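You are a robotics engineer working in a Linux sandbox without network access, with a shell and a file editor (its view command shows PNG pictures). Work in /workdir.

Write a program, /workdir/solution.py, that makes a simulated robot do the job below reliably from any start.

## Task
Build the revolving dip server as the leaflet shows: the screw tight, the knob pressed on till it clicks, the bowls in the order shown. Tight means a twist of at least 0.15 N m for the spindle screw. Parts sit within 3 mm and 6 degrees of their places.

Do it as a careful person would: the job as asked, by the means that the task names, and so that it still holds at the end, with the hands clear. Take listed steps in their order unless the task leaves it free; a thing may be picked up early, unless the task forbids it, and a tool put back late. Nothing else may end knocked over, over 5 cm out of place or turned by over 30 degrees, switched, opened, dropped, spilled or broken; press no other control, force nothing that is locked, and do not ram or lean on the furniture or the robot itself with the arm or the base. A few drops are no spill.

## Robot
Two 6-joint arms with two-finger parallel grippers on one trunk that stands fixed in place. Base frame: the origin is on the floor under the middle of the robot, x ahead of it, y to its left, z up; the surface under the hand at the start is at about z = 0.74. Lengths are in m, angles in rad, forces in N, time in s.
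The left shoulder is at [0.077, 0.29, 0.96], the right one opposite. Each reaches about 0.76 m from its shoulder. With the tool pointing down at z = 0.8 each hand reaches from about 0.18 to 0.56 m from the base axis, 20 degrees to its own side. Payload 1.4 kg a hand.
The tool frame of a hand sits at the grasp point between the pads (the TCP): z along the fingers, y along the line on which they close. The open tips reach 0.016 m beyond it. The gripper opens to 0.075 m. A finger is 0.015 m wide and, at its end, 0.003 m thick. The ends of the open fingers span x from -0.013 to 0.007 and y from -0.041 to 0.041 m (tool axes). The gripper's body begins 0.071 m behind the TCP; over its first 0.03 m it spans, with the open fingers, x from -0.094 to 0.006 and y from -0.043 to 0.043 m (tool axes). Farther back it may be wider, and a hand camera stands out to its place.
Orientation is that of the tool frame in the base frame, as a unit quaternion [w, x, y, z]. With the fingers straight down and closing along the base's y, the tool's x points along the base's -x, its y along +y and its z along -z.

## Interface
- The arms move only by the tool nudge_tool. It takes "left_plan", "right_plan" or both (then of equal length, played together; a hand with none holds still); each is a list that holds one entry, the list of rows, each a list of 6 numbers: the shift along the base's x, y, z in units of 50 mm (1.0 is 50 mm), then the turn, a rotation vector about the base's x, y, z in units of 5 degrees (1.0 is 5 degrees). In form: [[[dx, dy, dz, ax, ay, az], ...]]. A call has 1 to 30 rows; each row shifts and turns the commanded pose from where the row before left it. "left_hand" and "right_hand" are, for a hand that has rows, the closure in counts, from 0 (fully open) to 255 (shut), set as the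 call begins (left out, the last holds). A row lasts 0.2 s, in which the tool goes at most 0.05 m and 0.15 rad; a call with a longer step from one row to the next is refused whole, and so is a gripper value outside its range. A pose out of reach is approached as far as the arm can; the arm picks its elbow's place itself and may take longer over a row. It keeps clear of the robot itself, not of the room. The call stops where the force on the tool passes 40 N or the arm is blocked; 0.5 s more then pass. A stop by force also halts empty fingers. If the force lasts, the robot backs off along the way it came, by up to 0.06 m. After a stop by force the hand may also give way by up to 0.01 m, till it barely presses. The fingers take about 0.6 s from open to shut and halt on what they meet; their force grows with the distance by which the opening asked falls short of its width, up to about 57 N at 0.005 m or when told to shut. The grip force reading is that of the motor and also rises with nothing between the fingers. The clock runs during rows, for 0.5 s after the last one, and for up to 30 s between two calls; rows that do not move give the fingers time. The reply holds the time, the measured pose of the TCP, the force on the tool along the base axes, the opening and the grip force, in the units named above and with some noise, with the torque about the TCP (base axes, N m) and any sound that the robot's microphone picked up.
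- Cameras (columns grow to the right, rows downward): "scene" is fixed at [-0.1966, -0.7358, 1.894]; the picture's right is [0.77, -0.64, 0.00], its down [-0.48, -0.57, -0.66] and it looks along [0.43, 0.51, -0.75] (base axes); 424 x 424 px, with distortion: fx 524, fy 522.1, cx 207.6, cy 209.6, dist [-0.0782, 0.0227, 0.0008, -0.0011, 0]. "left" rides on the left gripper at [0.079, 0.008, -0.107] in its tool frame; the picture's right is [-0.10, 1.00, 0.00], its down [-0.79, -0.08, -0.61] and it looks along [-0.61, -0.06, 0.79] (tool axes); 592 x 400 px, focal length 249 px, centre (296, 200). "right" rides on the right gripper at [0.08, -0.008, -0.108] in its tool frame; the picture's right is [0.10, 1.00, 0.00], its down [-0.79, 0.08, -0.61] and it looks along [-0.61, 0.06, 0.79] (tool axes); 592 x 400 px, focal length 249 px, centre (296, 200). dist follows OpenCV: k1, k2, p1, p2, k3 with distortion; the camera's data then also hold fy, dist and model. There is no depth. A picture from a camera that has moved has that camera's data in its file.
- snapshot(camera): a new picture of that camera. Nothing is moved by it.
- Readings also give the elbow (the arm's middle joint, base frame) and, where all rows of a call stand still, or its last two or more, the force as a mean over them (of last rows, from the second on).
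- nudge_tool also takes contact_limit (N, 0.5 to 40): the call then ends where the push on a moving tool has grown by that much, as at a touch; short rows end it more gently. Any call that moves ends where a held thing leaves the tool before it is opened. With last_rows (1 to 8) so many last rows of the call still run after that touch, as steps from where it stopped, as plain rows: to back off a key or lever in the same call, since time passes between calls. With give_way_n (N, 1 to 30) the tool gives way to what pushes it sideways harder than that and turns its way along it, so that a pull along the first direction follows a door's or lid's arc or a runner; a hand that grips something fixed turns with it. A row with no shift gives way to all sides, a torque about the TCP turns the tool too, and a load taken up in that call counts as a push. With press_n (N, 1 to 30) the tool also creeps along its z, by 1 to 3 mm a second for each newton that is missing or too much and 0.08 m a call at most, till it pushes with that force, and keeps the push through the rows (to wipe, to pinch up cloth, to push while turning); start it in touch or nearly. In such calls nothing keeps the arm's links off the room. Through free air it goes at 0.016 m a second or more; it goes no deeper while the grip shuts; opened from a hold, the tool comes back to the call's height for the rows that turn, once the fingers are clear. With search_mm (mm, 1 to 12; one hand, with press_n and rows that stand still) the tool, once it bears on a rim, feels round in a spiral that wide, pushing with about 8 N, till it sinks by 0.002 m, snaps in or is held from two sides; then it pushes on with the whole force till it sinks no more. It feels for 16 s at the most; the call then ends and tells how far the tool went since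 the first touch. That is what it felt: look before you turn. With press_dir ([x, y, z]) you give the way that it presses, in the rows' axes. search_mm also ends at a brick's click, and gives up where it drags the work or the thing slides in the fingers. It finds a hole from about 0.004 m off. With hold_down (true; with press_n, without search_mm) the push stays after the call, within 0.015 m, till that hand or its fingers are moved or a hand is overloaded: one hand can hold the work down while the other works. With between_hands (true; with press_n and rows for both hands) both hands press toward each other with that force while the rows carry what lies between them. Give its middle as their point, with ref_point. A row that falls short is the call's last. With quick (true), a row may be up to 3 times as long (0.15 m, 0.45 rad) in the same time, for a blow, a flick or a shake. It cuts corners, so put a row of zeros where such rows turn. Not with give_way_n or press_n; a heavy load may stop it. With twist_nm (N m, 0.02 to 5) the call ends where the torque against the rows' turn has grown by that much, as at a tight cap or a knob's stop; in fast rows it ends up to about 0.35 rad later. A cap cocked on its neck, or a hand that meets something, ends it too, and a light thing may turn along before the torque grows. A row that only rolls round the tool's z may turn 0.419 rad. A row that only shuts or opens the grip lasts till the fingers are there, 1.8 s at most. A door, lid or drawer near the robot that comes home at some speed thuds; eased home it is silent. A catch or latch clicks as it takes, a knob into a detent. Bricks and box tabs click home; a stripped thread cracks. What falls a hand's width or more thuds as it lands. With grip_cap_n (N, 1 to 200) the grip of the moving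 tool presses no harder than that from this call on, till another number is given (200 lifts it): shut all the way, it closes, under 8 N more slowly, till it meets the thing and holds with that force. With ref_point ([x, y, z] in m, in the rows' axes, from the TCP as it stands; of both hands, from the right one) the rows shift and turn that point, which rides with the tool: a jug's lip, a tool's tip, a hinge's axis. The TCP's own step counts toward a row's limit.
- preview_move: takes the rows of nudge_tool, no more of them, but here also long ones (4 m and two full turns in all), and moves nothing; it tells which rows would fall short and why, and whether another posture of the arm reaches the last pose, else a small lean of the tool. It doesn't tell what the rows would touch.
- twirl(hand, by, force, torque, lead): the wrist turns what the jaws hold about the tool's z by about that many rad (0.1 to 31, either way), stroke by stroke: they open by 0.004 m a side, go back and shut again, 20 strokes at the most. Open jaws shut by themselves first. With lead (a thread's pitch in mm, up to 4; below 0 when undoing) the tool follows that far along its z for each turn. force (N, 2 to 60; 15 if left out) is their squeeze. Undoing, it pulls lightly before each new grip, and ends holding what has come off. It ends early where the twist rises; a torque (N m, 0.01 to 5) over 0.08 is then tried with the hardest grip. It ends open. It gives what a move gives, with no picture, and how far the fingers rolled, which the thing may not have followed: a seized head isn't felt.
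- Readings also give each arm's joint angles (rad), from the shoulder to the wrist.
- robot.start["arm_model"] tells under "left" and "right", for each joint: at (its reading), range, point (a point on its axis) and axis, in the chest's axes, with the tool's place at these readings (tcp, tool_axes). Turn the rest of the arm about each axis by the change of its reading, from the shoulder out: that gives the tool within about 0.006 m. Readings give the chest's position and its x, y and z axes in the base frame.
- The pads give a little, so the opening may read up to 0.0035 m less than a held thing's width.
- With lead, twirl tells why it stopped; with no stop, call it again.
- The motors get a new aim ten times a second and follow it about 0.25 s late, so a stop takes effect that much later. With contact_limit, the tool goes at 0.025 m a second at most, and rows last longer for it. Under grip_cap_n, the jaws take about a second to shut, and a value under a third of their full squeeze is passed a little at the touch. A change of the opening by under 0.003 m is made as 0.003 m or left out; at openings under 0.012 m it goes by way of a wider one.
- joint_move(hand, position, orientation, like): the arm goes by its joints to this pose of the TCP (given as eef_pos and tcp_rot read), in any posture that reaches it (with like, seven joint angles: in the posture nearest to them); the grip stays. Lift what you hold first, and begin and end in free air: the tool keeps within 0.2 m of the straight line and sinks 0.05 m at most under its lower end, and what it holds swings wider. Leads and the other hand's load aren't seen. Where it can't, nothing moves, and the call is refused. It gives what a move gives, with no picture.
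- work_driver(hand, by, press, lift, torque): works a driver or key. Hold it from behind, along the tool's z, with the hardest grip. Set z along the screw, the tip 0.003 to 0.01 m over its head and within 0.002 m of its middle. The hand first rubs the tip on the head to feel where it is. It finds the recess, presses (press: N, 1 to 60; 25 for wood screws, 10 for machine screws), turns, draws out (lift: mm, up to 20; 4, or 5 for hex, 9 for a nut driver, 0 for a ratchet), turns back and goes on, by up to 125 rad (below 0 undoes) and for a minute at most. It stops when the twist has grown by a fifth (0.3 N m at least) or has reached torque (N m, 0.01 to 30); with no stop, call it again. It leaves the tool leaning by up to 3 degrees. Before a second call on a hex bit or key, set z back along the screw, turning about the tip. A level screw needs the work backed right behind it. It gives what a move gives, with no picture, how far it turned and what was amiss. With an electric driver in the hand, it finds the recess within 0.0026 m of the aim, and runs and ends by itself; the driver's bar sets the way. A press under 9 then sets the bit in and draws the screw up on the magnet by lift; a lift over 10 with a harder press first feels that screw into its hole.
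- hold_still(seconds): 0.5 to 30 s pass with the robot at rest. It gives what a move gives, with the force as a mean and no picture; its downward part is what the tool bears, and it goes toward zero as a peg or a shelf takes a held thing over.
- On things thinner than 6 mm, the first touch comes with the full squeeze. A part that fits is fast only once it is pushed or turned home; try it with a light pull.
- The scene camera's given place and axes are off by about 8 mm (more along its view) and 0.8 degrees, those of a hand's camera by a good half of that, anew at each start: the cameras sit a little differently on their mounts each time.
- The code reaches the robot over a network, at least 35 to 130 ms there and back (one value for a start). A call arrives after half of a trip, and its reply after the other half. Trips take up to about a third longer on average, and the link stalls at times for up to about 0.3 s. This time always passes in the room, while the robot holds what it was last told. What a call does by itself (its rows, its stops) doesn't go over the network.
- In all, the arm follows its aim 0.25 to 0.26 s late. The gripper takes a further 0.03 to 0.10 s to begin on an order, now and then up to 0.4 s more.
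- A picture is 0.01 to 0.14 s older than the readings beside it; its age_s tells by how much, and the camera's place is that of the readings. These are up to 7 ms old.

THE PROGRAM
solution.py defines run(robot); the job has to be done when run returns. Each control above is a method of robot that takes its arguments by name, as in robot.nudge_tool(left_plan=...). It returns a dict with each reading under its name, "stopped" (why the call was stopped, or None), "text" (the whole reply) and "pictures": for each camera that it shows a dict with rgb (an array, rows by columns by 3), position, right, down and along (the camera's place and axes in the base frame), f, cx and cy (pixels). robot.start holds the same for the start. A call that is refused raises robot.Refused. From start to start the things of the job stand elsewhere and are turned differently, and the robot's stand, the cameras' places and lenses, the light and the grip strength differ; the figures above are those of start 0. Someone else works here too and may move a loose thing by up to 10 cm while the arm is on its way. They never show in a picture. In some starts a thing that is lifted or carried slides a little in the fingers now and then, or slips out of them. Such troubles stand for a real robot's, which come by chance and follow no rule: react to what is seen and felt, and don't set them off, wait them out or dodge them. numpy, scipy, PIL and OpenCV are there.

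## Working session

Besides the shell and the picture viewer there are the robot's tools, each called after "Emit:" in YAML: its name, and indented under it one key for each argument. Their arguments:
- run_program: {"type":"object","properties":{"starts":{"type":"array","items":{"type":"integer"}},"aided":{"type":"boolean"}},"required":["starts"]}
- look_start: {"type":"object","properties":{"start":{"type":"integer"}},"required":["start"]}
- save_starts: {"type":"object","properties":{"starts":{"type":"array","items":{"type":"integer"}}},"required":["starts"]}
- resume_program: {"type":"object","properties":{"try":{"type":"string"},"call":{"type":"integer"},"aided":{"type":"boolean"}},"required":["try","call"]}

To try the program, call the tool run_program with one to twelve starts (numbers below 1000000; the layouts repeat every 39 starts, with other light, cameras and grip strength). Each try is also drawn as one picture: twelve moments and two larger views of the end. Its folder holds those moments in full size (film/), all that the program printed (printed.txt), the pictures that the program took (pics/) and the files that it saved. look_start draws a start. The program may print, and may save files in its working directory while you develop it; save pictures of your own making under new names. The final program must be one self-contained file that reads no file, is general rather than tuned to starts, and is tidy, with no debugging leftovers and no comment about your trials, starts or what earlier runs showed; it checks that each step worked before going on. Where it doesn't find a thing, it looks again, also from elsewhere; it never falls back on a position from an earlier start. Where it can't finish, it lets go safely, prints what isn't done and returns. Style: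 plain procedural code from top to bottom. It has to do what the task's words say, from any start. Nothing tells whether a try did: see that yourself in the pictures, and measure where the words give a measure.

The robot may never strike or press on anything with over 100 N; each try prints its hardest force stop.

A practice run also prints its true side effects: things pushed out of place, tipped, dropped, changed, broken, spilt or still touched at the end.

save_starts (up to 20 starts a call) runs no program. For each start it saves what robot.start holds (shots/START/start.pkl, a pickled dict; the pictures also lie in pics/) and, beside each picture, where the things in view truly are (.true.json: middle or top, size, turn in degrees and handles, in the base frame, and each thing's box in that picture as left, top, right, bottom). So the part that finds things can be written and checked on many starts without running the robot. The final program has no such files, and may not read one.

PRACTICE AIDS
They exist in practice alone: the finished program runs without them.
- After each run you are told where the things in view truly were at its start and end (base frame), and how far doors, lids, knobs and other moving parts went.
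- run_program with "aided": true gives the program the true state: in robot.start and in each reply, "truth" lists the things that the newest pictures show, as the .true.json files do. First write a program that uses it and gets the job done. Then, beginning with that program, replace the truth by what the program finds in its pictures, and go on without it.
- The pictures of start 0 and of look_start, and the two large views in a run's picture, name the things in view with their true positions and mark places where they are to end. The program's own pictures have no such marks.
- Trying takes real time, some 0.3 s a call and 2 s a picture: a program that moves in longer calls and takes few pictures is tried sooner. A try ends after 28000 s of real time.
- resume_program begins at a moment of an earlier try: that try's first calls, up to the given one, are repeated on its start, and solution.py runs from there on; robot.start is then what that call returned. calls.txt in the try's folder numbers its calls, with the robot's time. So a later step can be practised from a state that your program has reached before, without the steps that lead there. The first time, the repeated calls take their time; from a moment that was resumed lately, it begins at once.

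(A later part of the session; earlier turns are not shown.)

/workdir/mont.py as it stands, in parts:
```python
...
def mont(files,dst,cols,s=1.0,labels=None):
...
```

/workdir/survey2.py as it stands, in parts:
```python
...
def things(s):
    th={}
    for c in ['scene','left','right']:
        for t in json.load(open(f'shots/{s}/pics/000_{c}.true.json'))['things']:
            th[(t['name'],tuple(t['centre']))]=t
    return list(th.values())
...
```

View /workdir/start0/pics/000_scene.png

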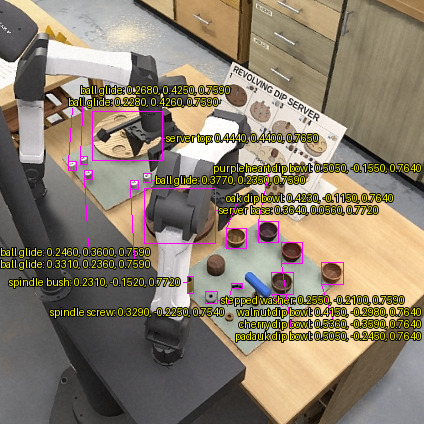

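```bash
cd /workdir && cat survey2.py | head -30; python3 -c "
from survey2 import things
for t in things(0).values() if hasattr(things(0),'values') else things(0): print(t)
" | cut -c1-260; ls runs | tail -12; ls runs/017_start3; ls runs/017_start3/pics | head -8; tail -3 runs/017_start3/notes.txt; cat mont.py; sed -n 1,200p src/x4.py | cut -c1-200 | head -70
```

```text
import json,collections,numpy as np,pickle
def things(s):
    th={}
    for c in ['scene','left','right']:
        for t in json.load(open(f'shots/{s}/pics/000_{c}.true.json'))['things']:
            th[(t['name'],tuple(t['centre']))]=t
    return list(th.values())
if __name__=='__main__':
  L=np.array([.06,.3]);R=np.array([.06,-.3])
  for s in range(39):
    T=things(s)
    g=lambda n:[t for t in T if n in t['name']]
    d=lambda t,A:np.linalg.norm(np.array(t['centre'][:2])-A)
    b=g('base')[0]
    print(s,b['centre'][:2],b['yaw'],'L%.2f R%.2f'%(d(b,L),d(b,R)),'top',g('top')[0]['centre'][:2],'%.2f'%d(g('top')[0],L),'gl %.2f-%.2f'%(min(d(t,L) for t in g('glide')),max(d(t,L) for t in g('glide'))),'bowl %.2f-%.2f'%(min(d(t,R) for t in g('bowl')),max(d(t,R) for t in g('bowl'))),'bush %.2f'%d(g('bush')[0],R),'wash %.2f'%d(g('wash')[0],R),'scr',['%.2f'%d(t,R) for t in g('screw')])
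{'name': 'server base', 'centre': [0.364, 0.056, 0.772], 'size': [0.2, 0.2, 0.064], 'yaw': 4.0, 'tilt': 0, 'foot_top_z': [0.74, 0.804], 'box': [365, 65, 533, 211]}
{'name': 'ball glide', 'centre': [0.228, 0.426, 0.759], 'size': [0.022, 0.021, 0.021], 'yaw': 77.0, 'tilt': 0, 'foot_top_z': [0.749, 0.77]}
{'name': 'ball glide', 'centre': [0.268, 0.425, 0.759], 'size': [0.022, 0.021, 0.021], 'yaw': -164.0, 'tilt': 0, 'foot_top_z': [0.749, 0.77]}
{'name': 'ball glide', 'centre': [0.246, 0.36, 0.759], 'size': [0.022, 0.021, 0.021], 'yaw': -26.0, 'tilt': 0, 'foot_top_z': [0.749, 0.77]}
{'name': 'ball glide', 'centre': [0.377, 0.235, 0.759], 'size': [0.022, 0.021, 0.021], 'yaw': -50.0, 'tilt': 0, 'foot_top_z': [0.749, 0.77], 'box': [554, 161, 584, 181]}
{'name': 'ball glide', 'centre': [0.331, 0.236, 0.759], 'size': [0.022, 0.021, 0.021], 'yaw': 145.0, 'tilt': 0, 'foot_top_z': [0.749, 0.77], 'box': [579, 129, 592, 149]}
{'name': 'ball glide', 'centre': [0.522, 0.255, 0.759], 'size': [0.022, 0.021, 0.021], 'yaw': 159.0, 'tilt': 0, 'foot_top_z': [0.749, 0.77], 'box': [509, 238, 530, 253]}
{'name': 'spindle bush', 'centre': [0.231, -0.152, 0.772], 'size': [0.022, 0.021, 0.046], 'yaw': -57.0, 'tilt': 0, 'foot_top_z': [0.749, 0.795], 'box': [282, 0, 307, 26]}
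{'name': 'server top', 'centre': [0.444, 0.44, 0.765], 'size': [0.23, 0.23, 0.032], 'yaw': 163.0, 'tilt': 0, 'foot_top_z': [0.749, 0.78], 'box': [571, 208, 592, 266]}
{'name': 'stepped washer', 'centre': [0.255, -0.21, 0.759], 'size': [0.03, 0.029, 0.009], 'yaw': -90.0, 'tilt': 0, 'foot_top_z': [0.755, 0.764], 'box': [224, 18, 254, 52]}
{'name': 'walnut dip bowl', 'centre': [0.415, -0.298, 0.764], 'size': [0.054, 0.051, 0.03], 'yaw': 118.0, 'tilt': 0, 'foot_top_z': [0.749, 0.779], 'box': [158, 147, 202, 187]}
{'name': 'cherry dip bowl', 'centre': [0.536, -0.359, 0.764], 'size': [0.054, 0.051, 0.03], 'yaw': 16.0, 'tilt': 0, 'foot_top_z': [0.749, 0.779], 'box': [139, 211, 176, 240]}
{'name': 'purpleheart dip bowl', 'centre': [0.505, -0.155, 0.764], 'size': [0.054, 0.051, 0.03], 'yaw': -90.0, 'tilt': 0, 'foot_top_z': [0.749, 0.779], 'box': [264, 206, 298, 240]}
{'name': 'oak dip bowl', 'centre': [0.423, -0.115, 0.764], 'size': [0.054, 0.051, 0.03], 'yaw': -136.0, 'tilt': 0, 'foot_top_z': [0.749, 0.779], 'box': [292, 163, 331, 202]}
{'name': 'padauk dip bowl', 'centre': [0.505, -0.245, 0.764], 'size': [0.054, 0.051, 0.03], 'yaw': -90.0, 'tilt': 0, 'foot_top_z': [0.749, 0.779], 'box': [231, 204, 243, 235]}
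{'name': 'spindle screw', 'centre': [0.329, -0.225, 0.754], 'size': [0.013, 0.013, 0.026], 'yaw': -161.0, 'tilt': 79, 'foot_top_z': [0.744, 0.765], 'box': [222, 95, 240, 117]}
013_start22
014_start22
015_start22
016_start22
017_start13
017_start17
017_start21
017_start27
017_start3
017_start30
017_start31
017_start32
calls.txt
film
film.png
log.pkl
notes.txt
pics
printed.txt
solution.py
000_left.json
000_left.png
000_right.json
000_right.png
000_scene.json
000_scene.png
005_left.json
005_left.png
[81] [0.3666 0.0832 0.74  ] [{'name': 'server base', 'centre': [0.368, 0.091, 0.772], 'size': [0.2, 0.2, 0.064], 'yaw': 166.0, 'tilt': 0, 'foot_top_z': [0.74, 0.804]}]
[81] real time 47.2622
import sys,cv2,numpy as np
def mont(files,dst,cols,s=1.0,labels=None):
    ims=[cv2.imread(f) if isinstance(f,str) else f for f in files]
    ims=[cv2.resize(i,None,fx=s,fy=s,interpolation=cv2.INTER_CUBIC if s>1 else cv2.INTER_AREA) for i in ims]
    h=max(i.shape[0] for i in ims);w=max(i.shape[1] for i in ims)
    rows=(len(ims)+cols-1)//cols
    o=np.zeros((rows*h,cols*w,3),np.uint8)
    for k,i in enumerate(ims):
        o[k//cols*h:k//cols*h+i.shape[0],k%cols*w:k%cols*w+i.shape[1]]=i
        if labels: cv2.putText(o,str(labels[k]),(k%cols*w+4,k//cols*h+18),0,0.6,(0,0,255),2)
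    cv2.imwrite(dst,o)
TIP = np.array([.0005, 0, .0157])
JOINT_LOW[2] = .8
def travel(hand, p, R, floor):
    way = arc(hand, tool_pose(hand), (p, R), floor)
    return follow(hand, way[:1] + way + way[-1:] + [(p, R)])
def stance(hand, tip, tilt0=0, up=0.02, veers=(0, 30, -30, 60, -60)):
    b = bearing(hand, tip)
    for tilt in np.arange(tilt0, 50, 2.5) * DEG:
        for veer in veers:
            R = attitude(b + veer * DEG, tilt); p = tip - R @ TIP
            if min(slack(hand, p, R), slack(hand, p + up * UP, R)) > 0: return R
RUN_UP = np.array([.022, .04, .04, -.08, -.025, 0])
def approach(hand, p, R, steps=(1, 1, .65, .3, 0, 0)):
    arm = W.arm[hand]; q = motor_angles(hand, p, R); last = arm.command; rows = []
    if not hasattr(arm, 'lag'): arm.lag = np.array([3, 14, 5, -7, -5, 0]) / 1000
    for s in steps:
        goal = forward(hand, q + arm.lag - s * RUN_UP); rows += rows_to(last, goal, .04); last = goal
    send(hand, rows)
    e = q - inverse(hand, *read_pose(hand)); arm.lag = arm.lag + e * [1, 1, 1, 1, 1, 0] * getattr(W, 'gain', 1)
    return rz(bearing(hand, p)).T @ (p - tool_pose(hand)[0]) * 1e3
def sink(hand, depth, pace=.003, **k):
    n = int(np.ceil(depth / pace)); return send(hand, [np.r_[0, 0, -depth / n, 0, 0, 0]] * n, **k)
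def nearest(name, p): return min(true(name), key=lambda t: norm(np.array(t['centre']) - p))
def brief(t): return (t['name'], t['centre'], t['tilt'], t['foot_top_z'])
def foot(t): return at_height(t['centre'], t['foot_top_z'][0])
def move_part(h, name, c, grip, seat, rise, w, cap=25, entry=None, search=False, press=0, floor=.875, veers=(0, 30, -30, 60, -60), hover=.004, over=.003):
    entry = seat[2] if entry is None else entry
    Ra, Rb = stance(h, c + grip * UP, veers=veers), stance(h, at_height(seat, entry) + grip * UP)
    tilt = max(angles_of(Ra)[1], angles_of(Rb)[1]) / DEG
    Ra, Rb = stance(h, c + grip * UP, tilt, veers=veers), stance(h, at_height(seat, entry) + grip * UP, tilt)
    note('----', name, 'tilt', tilt)
    p = c + grip * UP - Ra @ TIP
    send(h, still(1), w); travel(h, pulled_in(h, p + rise * UP, Ra), Ra, .885); note(approach(h, p + (rise - .01) * UP, Ra)); W.tag = 'pre ' + name; look(h)
    t = nearest(name, c); c = at_height(t['centre'], c[2]); p = c + grip * UP - Ra @ TIP
    note(approach(h, p + (rise - .01) * UP, Ra)); sink(h, tool_pose(h)[0][2] - p[2], .006); note('grasp error', (tool_pose(h)[0] - p) * 1e3)
    send(h, still(4), 0, grip_cap_n=cap); st(h, 'shut'); g = tool_pose(h)
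    rel = g[1].T @ (c - g[0]); rel[1] = 0
    slide(h, p + .035 * UP, Ra, .008); st(h, 'lifted'); W.tag = 'held ' + name; look(h)
    aim = at_height(seat, entry) - Rb @ rel
    travel(h, aim + .035 * UP, Rb, floor + grip)
    for k, z in enumerate((.014, hover, hover)):
        e = approach(h, aim + z * UP, Rb); W.tag = 'hover ' + name; look(h); t = nearest(name, aim)
        note(e, brief(t)); aim = tool_pose(h)[0] + at_height(seat, entry) - foot(t)
    st(h, 'hover')
    sink(h, tool_pose(h)[0][2] - aim[2] + min(entry - seat[2], .006) + over); st(h, 'entered'); note('depth', (aim - tool_pose(h)[0]) * 1e3)
    if search and aim[2] - tool_pose(h)[0][2] < .003: send(h, still(5), press_n=8, search_mm=4, press_dir=[0, 0, -1]); st(h, 'searched')
    elif entry - seat[2] > .006: sink(h, entry - seat[2] - .006); st(h, 'lowered')
    if press: send(h, still(12), press_n=press, press_dir=[0, 0, -1]); st(h, 'pressed')
    W.tag = 'down ' + name; look(h); note(brief(nearest(name, aim)), 'aim', aim * 1e3)
    return Rb
def leave(h, name, w, R):
    p = tool_pose(h)[0]
    send(h, still(2), w); slide(h, pulled_in(h, p + .05 * UP, R), R, .012); W.tag = 'after ' + name; look(h); note(brief(nearest(name, p)), brief(true('base')[0]) if true('base') else '')
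    if true('base'): W.base = at_height(true('base')[0]['centre'], TABLE)
def away(h):
    R = attitude(0, 5 * DEG); travel(h, np.array([.27, .37 * SIDE[h], .96]), R, .92)
STATE = b'\x80\x04\x95\xe2\x06\x00\x00\x00\x00\x00\x00}\x94(\x8c\x03arm\x94}\x94(\x8c\x04left\x94}\x94(\x8c\x07command\x94\x8c\x16numpy._core.multiarray\x94\x8c\x0c_reconstruct\x94\x93\x94\x8c\x05nump
def job(robot):
    restore(robot, STATE); h = 'left'; W.base = np.array([.437, .046, .74]); JOINT_LOW[2] = .6
    tip = at_height(W.base, .819); b = bearing(h, tip)
    def pose(v, dz=0):
        R = attitude(b + v * DEG, 14 * DEG); return tip + dz * UP - R @ TIP, R
    def yaws(): W.tag = 'x'; look(h); return [t['yaw'] for t in true('screw') + true('base')]
    W.gain = .7; approach(h, *pose(60, .014)); approach(h, *pose(60, .014)); note(yaws())
    e = approach(h, *pose(60, .010)); sink(h, .010 - e[2] / 1000)
    send(h, still(1), 0, grip_cap_n=200)
    for tw in (.3, .3):
        p, R = tool_pose(h); t0 = W.reply['t']
        send(h, [np.r_[0, 0, 0, 0, 0, -6 * DEG]] * 15, twist_nm=tw, ref_point=[float(v) for v in R @ TIP])
        note(tw, 'turned', wrap(angles_of(tool_pose(h)[1])[0] - angles_of(R)[0]) / DEG, W.reply['t'] - t0, W.reply[h + '_wrist_torque'], yaws())
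```

```bash
cd /workdir && cat leaf.py; ls -la v | grep -i leaf; ls runs | head -20
```

```text
import pickle,numpy as np,cv2
from survey2 import things
from mont import mont
def proj(p,X):
    d=X-p['position']; x=d@p['right']/(d@p['along']); y=d@p['down']/(d@p['along'])
    if 'dist' in p:
        k1,k2,p1,p2,k3=p['dist']; r2=x*x+y*y; f=1+k1*r2+k2*r2*r2
        x,y=x*f+2*p1*x*y+p2*(r2+2*x*x),y*f+p1*(r2+2*y*y)+2*p2*x*y
    return p['f']*x+p['cx'],p.get('fy',p['f'])*y+p['cy']
if __name__=='__main__':
  out=[]
  for s in range(39):
    d=pickle.load(open(f'shots/{s}/start.pkl','rb')); b=np.array([t for t in things(s) if 'base' in t['name']][0]['centre'])
    u,v=np.meshgrid(np.linspace(-.22,.22,300),np.linspace(.17,-.04,143))
    X=np.stack([b[0]+.26+v*.42,b[1]-.03-u,.74+v*.9],-1)
    p=d['pictures']['scene']; x,y=proj(p,X)
    out.append(cv2.remap(p['rgb'][...,::-1].copy(),x.astype('f4'),y.astype('f4'),cv2.INTER_CUBIC))
  mont(out,'v/a.png',6,1.0,list(range(39)))
002_start1
004_start0
005_start0
006_start0
006_start9
007_start0
008_start0
008_start13
008_start15
008_start17
008_start22
008_start24
008_start30
008_start34
008_start36
008_start5
009_start22
009_start36
010_start22
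011_start22
```

```bash
cd /workdir && python3 - <<'E'
from off import *
# find hand-camera pictures that show the leaflet large
best=[]
for r in sorted(glob.glob('runs/0*')):
    for f in glob.glob(r+'/pics/*.png'):
        if 'scene' in f: continue
        im=cv2.imread(f)
        if im is None: continue
        g=im.astype(int)
        white=((g.min(2)>150)&(g.max(2)-g.min(2)<25))
        best.append((white[:260].mean(),f))
best.sort(reverse=True)
print(best[:8])
mont([b[1] for b in best[:6]],'v/a.png',3,1.0)
E
```

```text
[(np.float64(0.4303404365904366), 'runs/007_start0/pics/032_right.png'), (np.float64(0.4120517151767152), 'runs/017_start30/pics/088_right.png'), (np.float64(0.3971348752598753), 'runs/007_start0/pics/049_right.png'), (np.float64(0.3730769230769231), 'runs/017_start30/pics/091_right.png'), (np.float64(0.3631431912681913), 'runs/008_start30/pics/000_right.png'), (np.float64(0.3631301975051975), 'runs/017_start30/pics/000_right.png'), (np.float64(0.34939579002079), 'runs/017_start32/pics/081_right.png'), (np.float64(0.3305093555093555), 'runs/017_start31/pics/000_right.png')]
```

View /workdir/v/a.png

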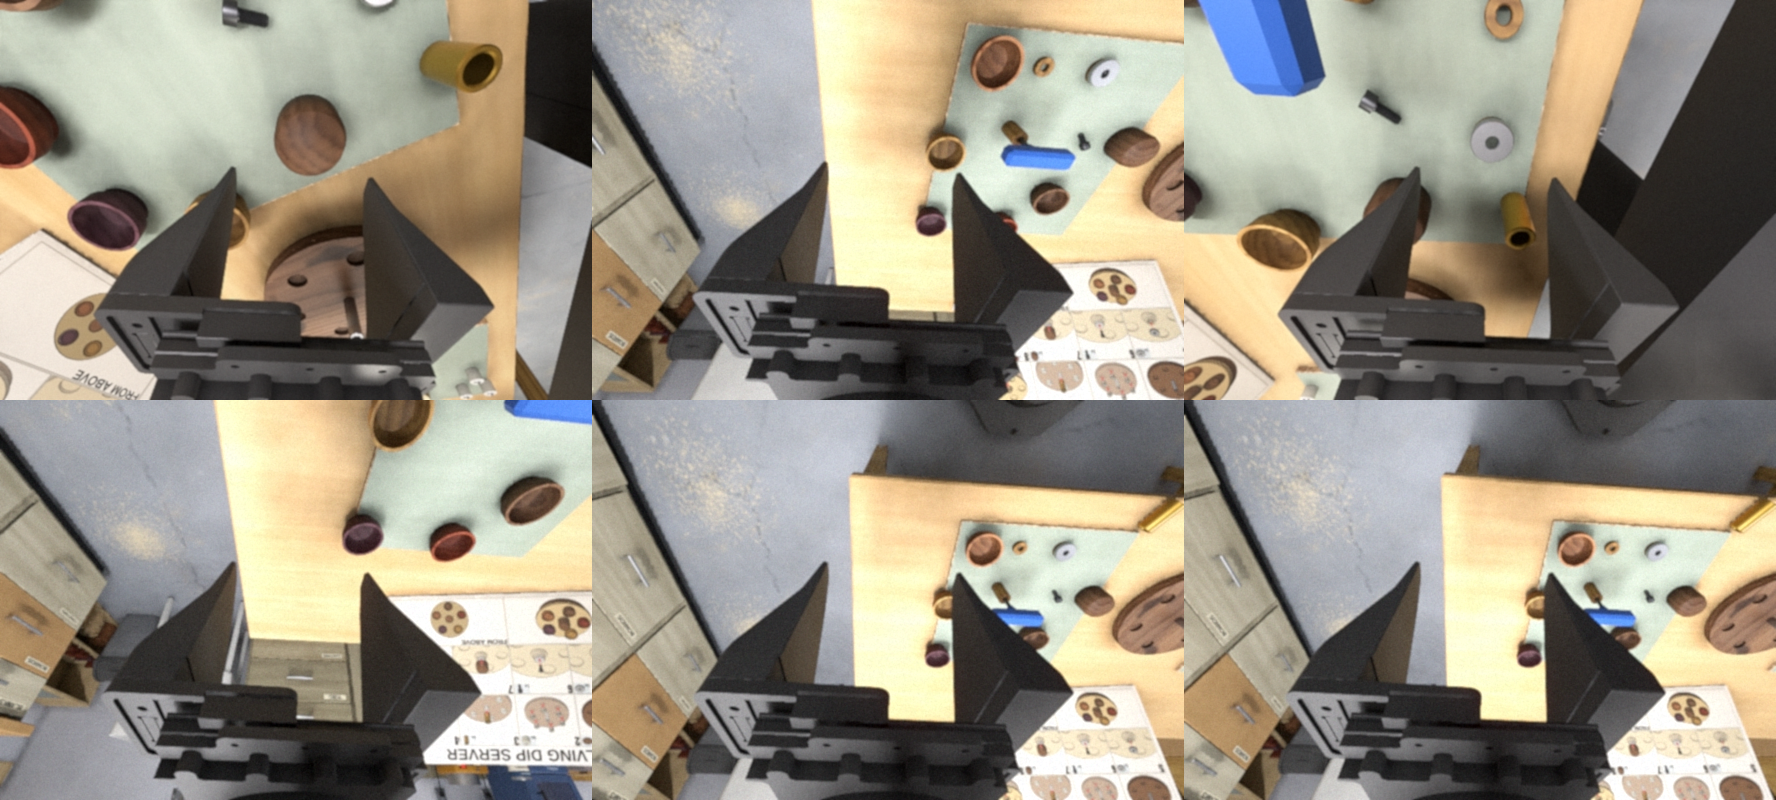

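```bash
cd /workdir && ls runs/002_start1/pics runs/004_start0/pics pics | grep png | head -40; python3 - <<'E'
import glob
from mont import mont
f=sorted(glob.glob('runs/002_start1/pics/*.png'))
mont([x for x in f if 'scene' not in x][2:8],'v/a.png',3,1.0)
E
```

```text
000_left.png
000_right.png
000_scene.png
000_left.png
000_right.png
000_scene.png
003_right.png
005_right.png
008_right.png
010_right.png
012_right.pngTraceback (most recent call last):
  File "<stdin>", line 4, in <module>
  File "/workdir/mont.py", line 5, in mont
    h=max(i.shape[0] for i in ims);w=max(i.shape[1] for i in ims)
ValueError: max() iterable argument is empty
```

View /workdir/v/a.png

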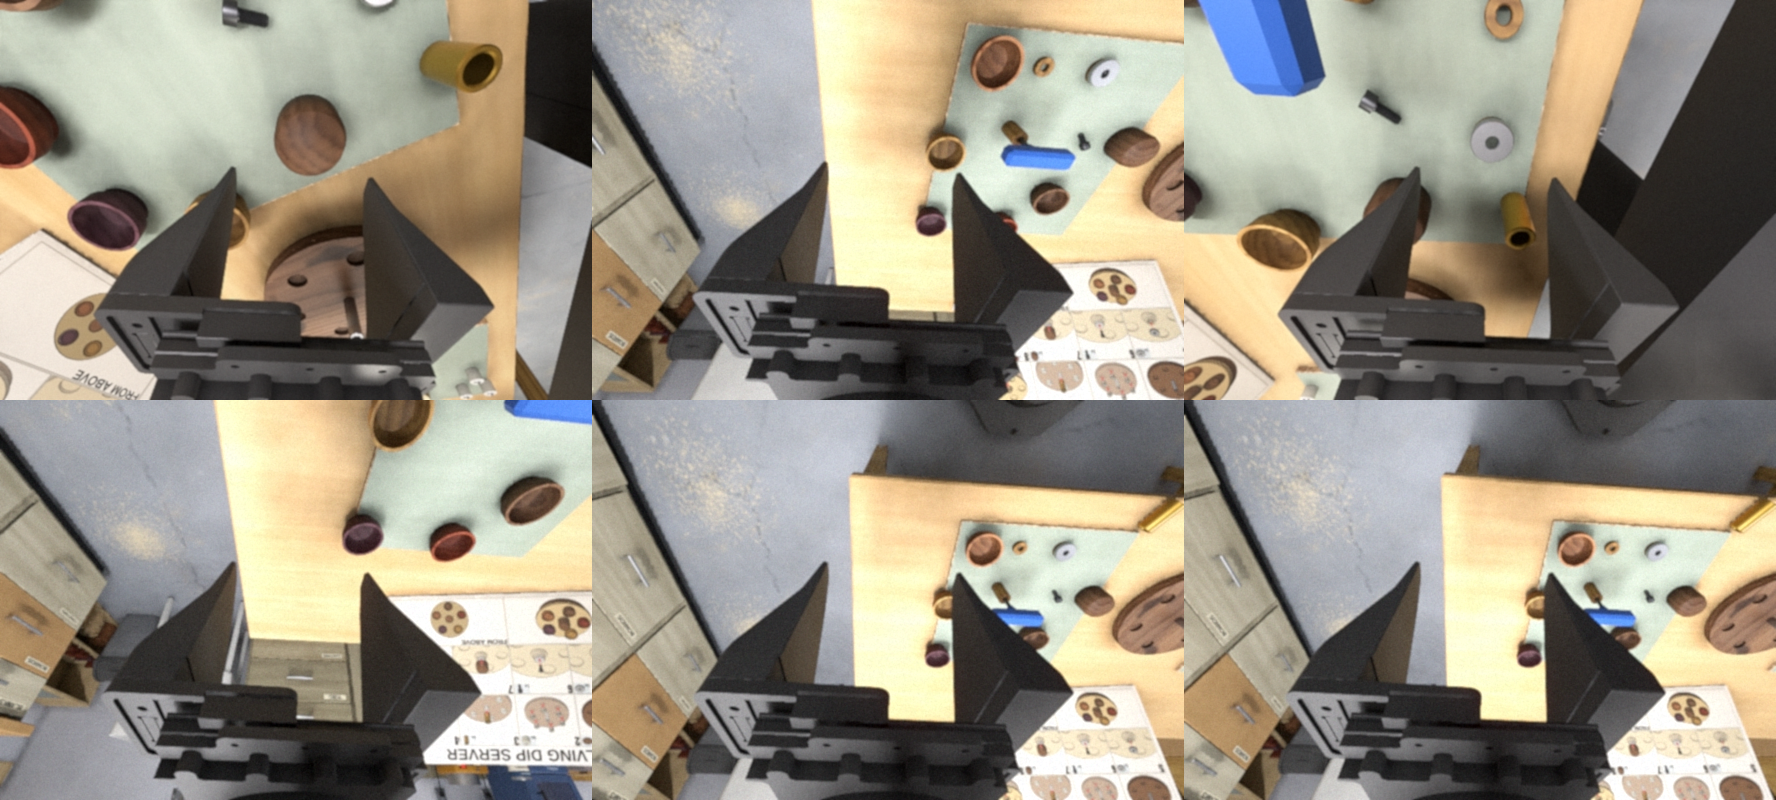

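```bash
cd /workdir && ls runs/004_start0/pics runs/005_start0/pics | grep png; python3 - <<'E'
import glob
from mont import mont
f=sorted(glob.glob('runs/004_start0/pics/*.png'))
mont([x for x in f if '000_' not in x][-2:],'v/a.png',2,1.6)
E
```

```text
000_left.png
000_right.png
000_scene.png
003_right.png
005_right.png
008_right.png
010_right.png
012_right.png
000_left.png
000_right.png
000_scene.png
```

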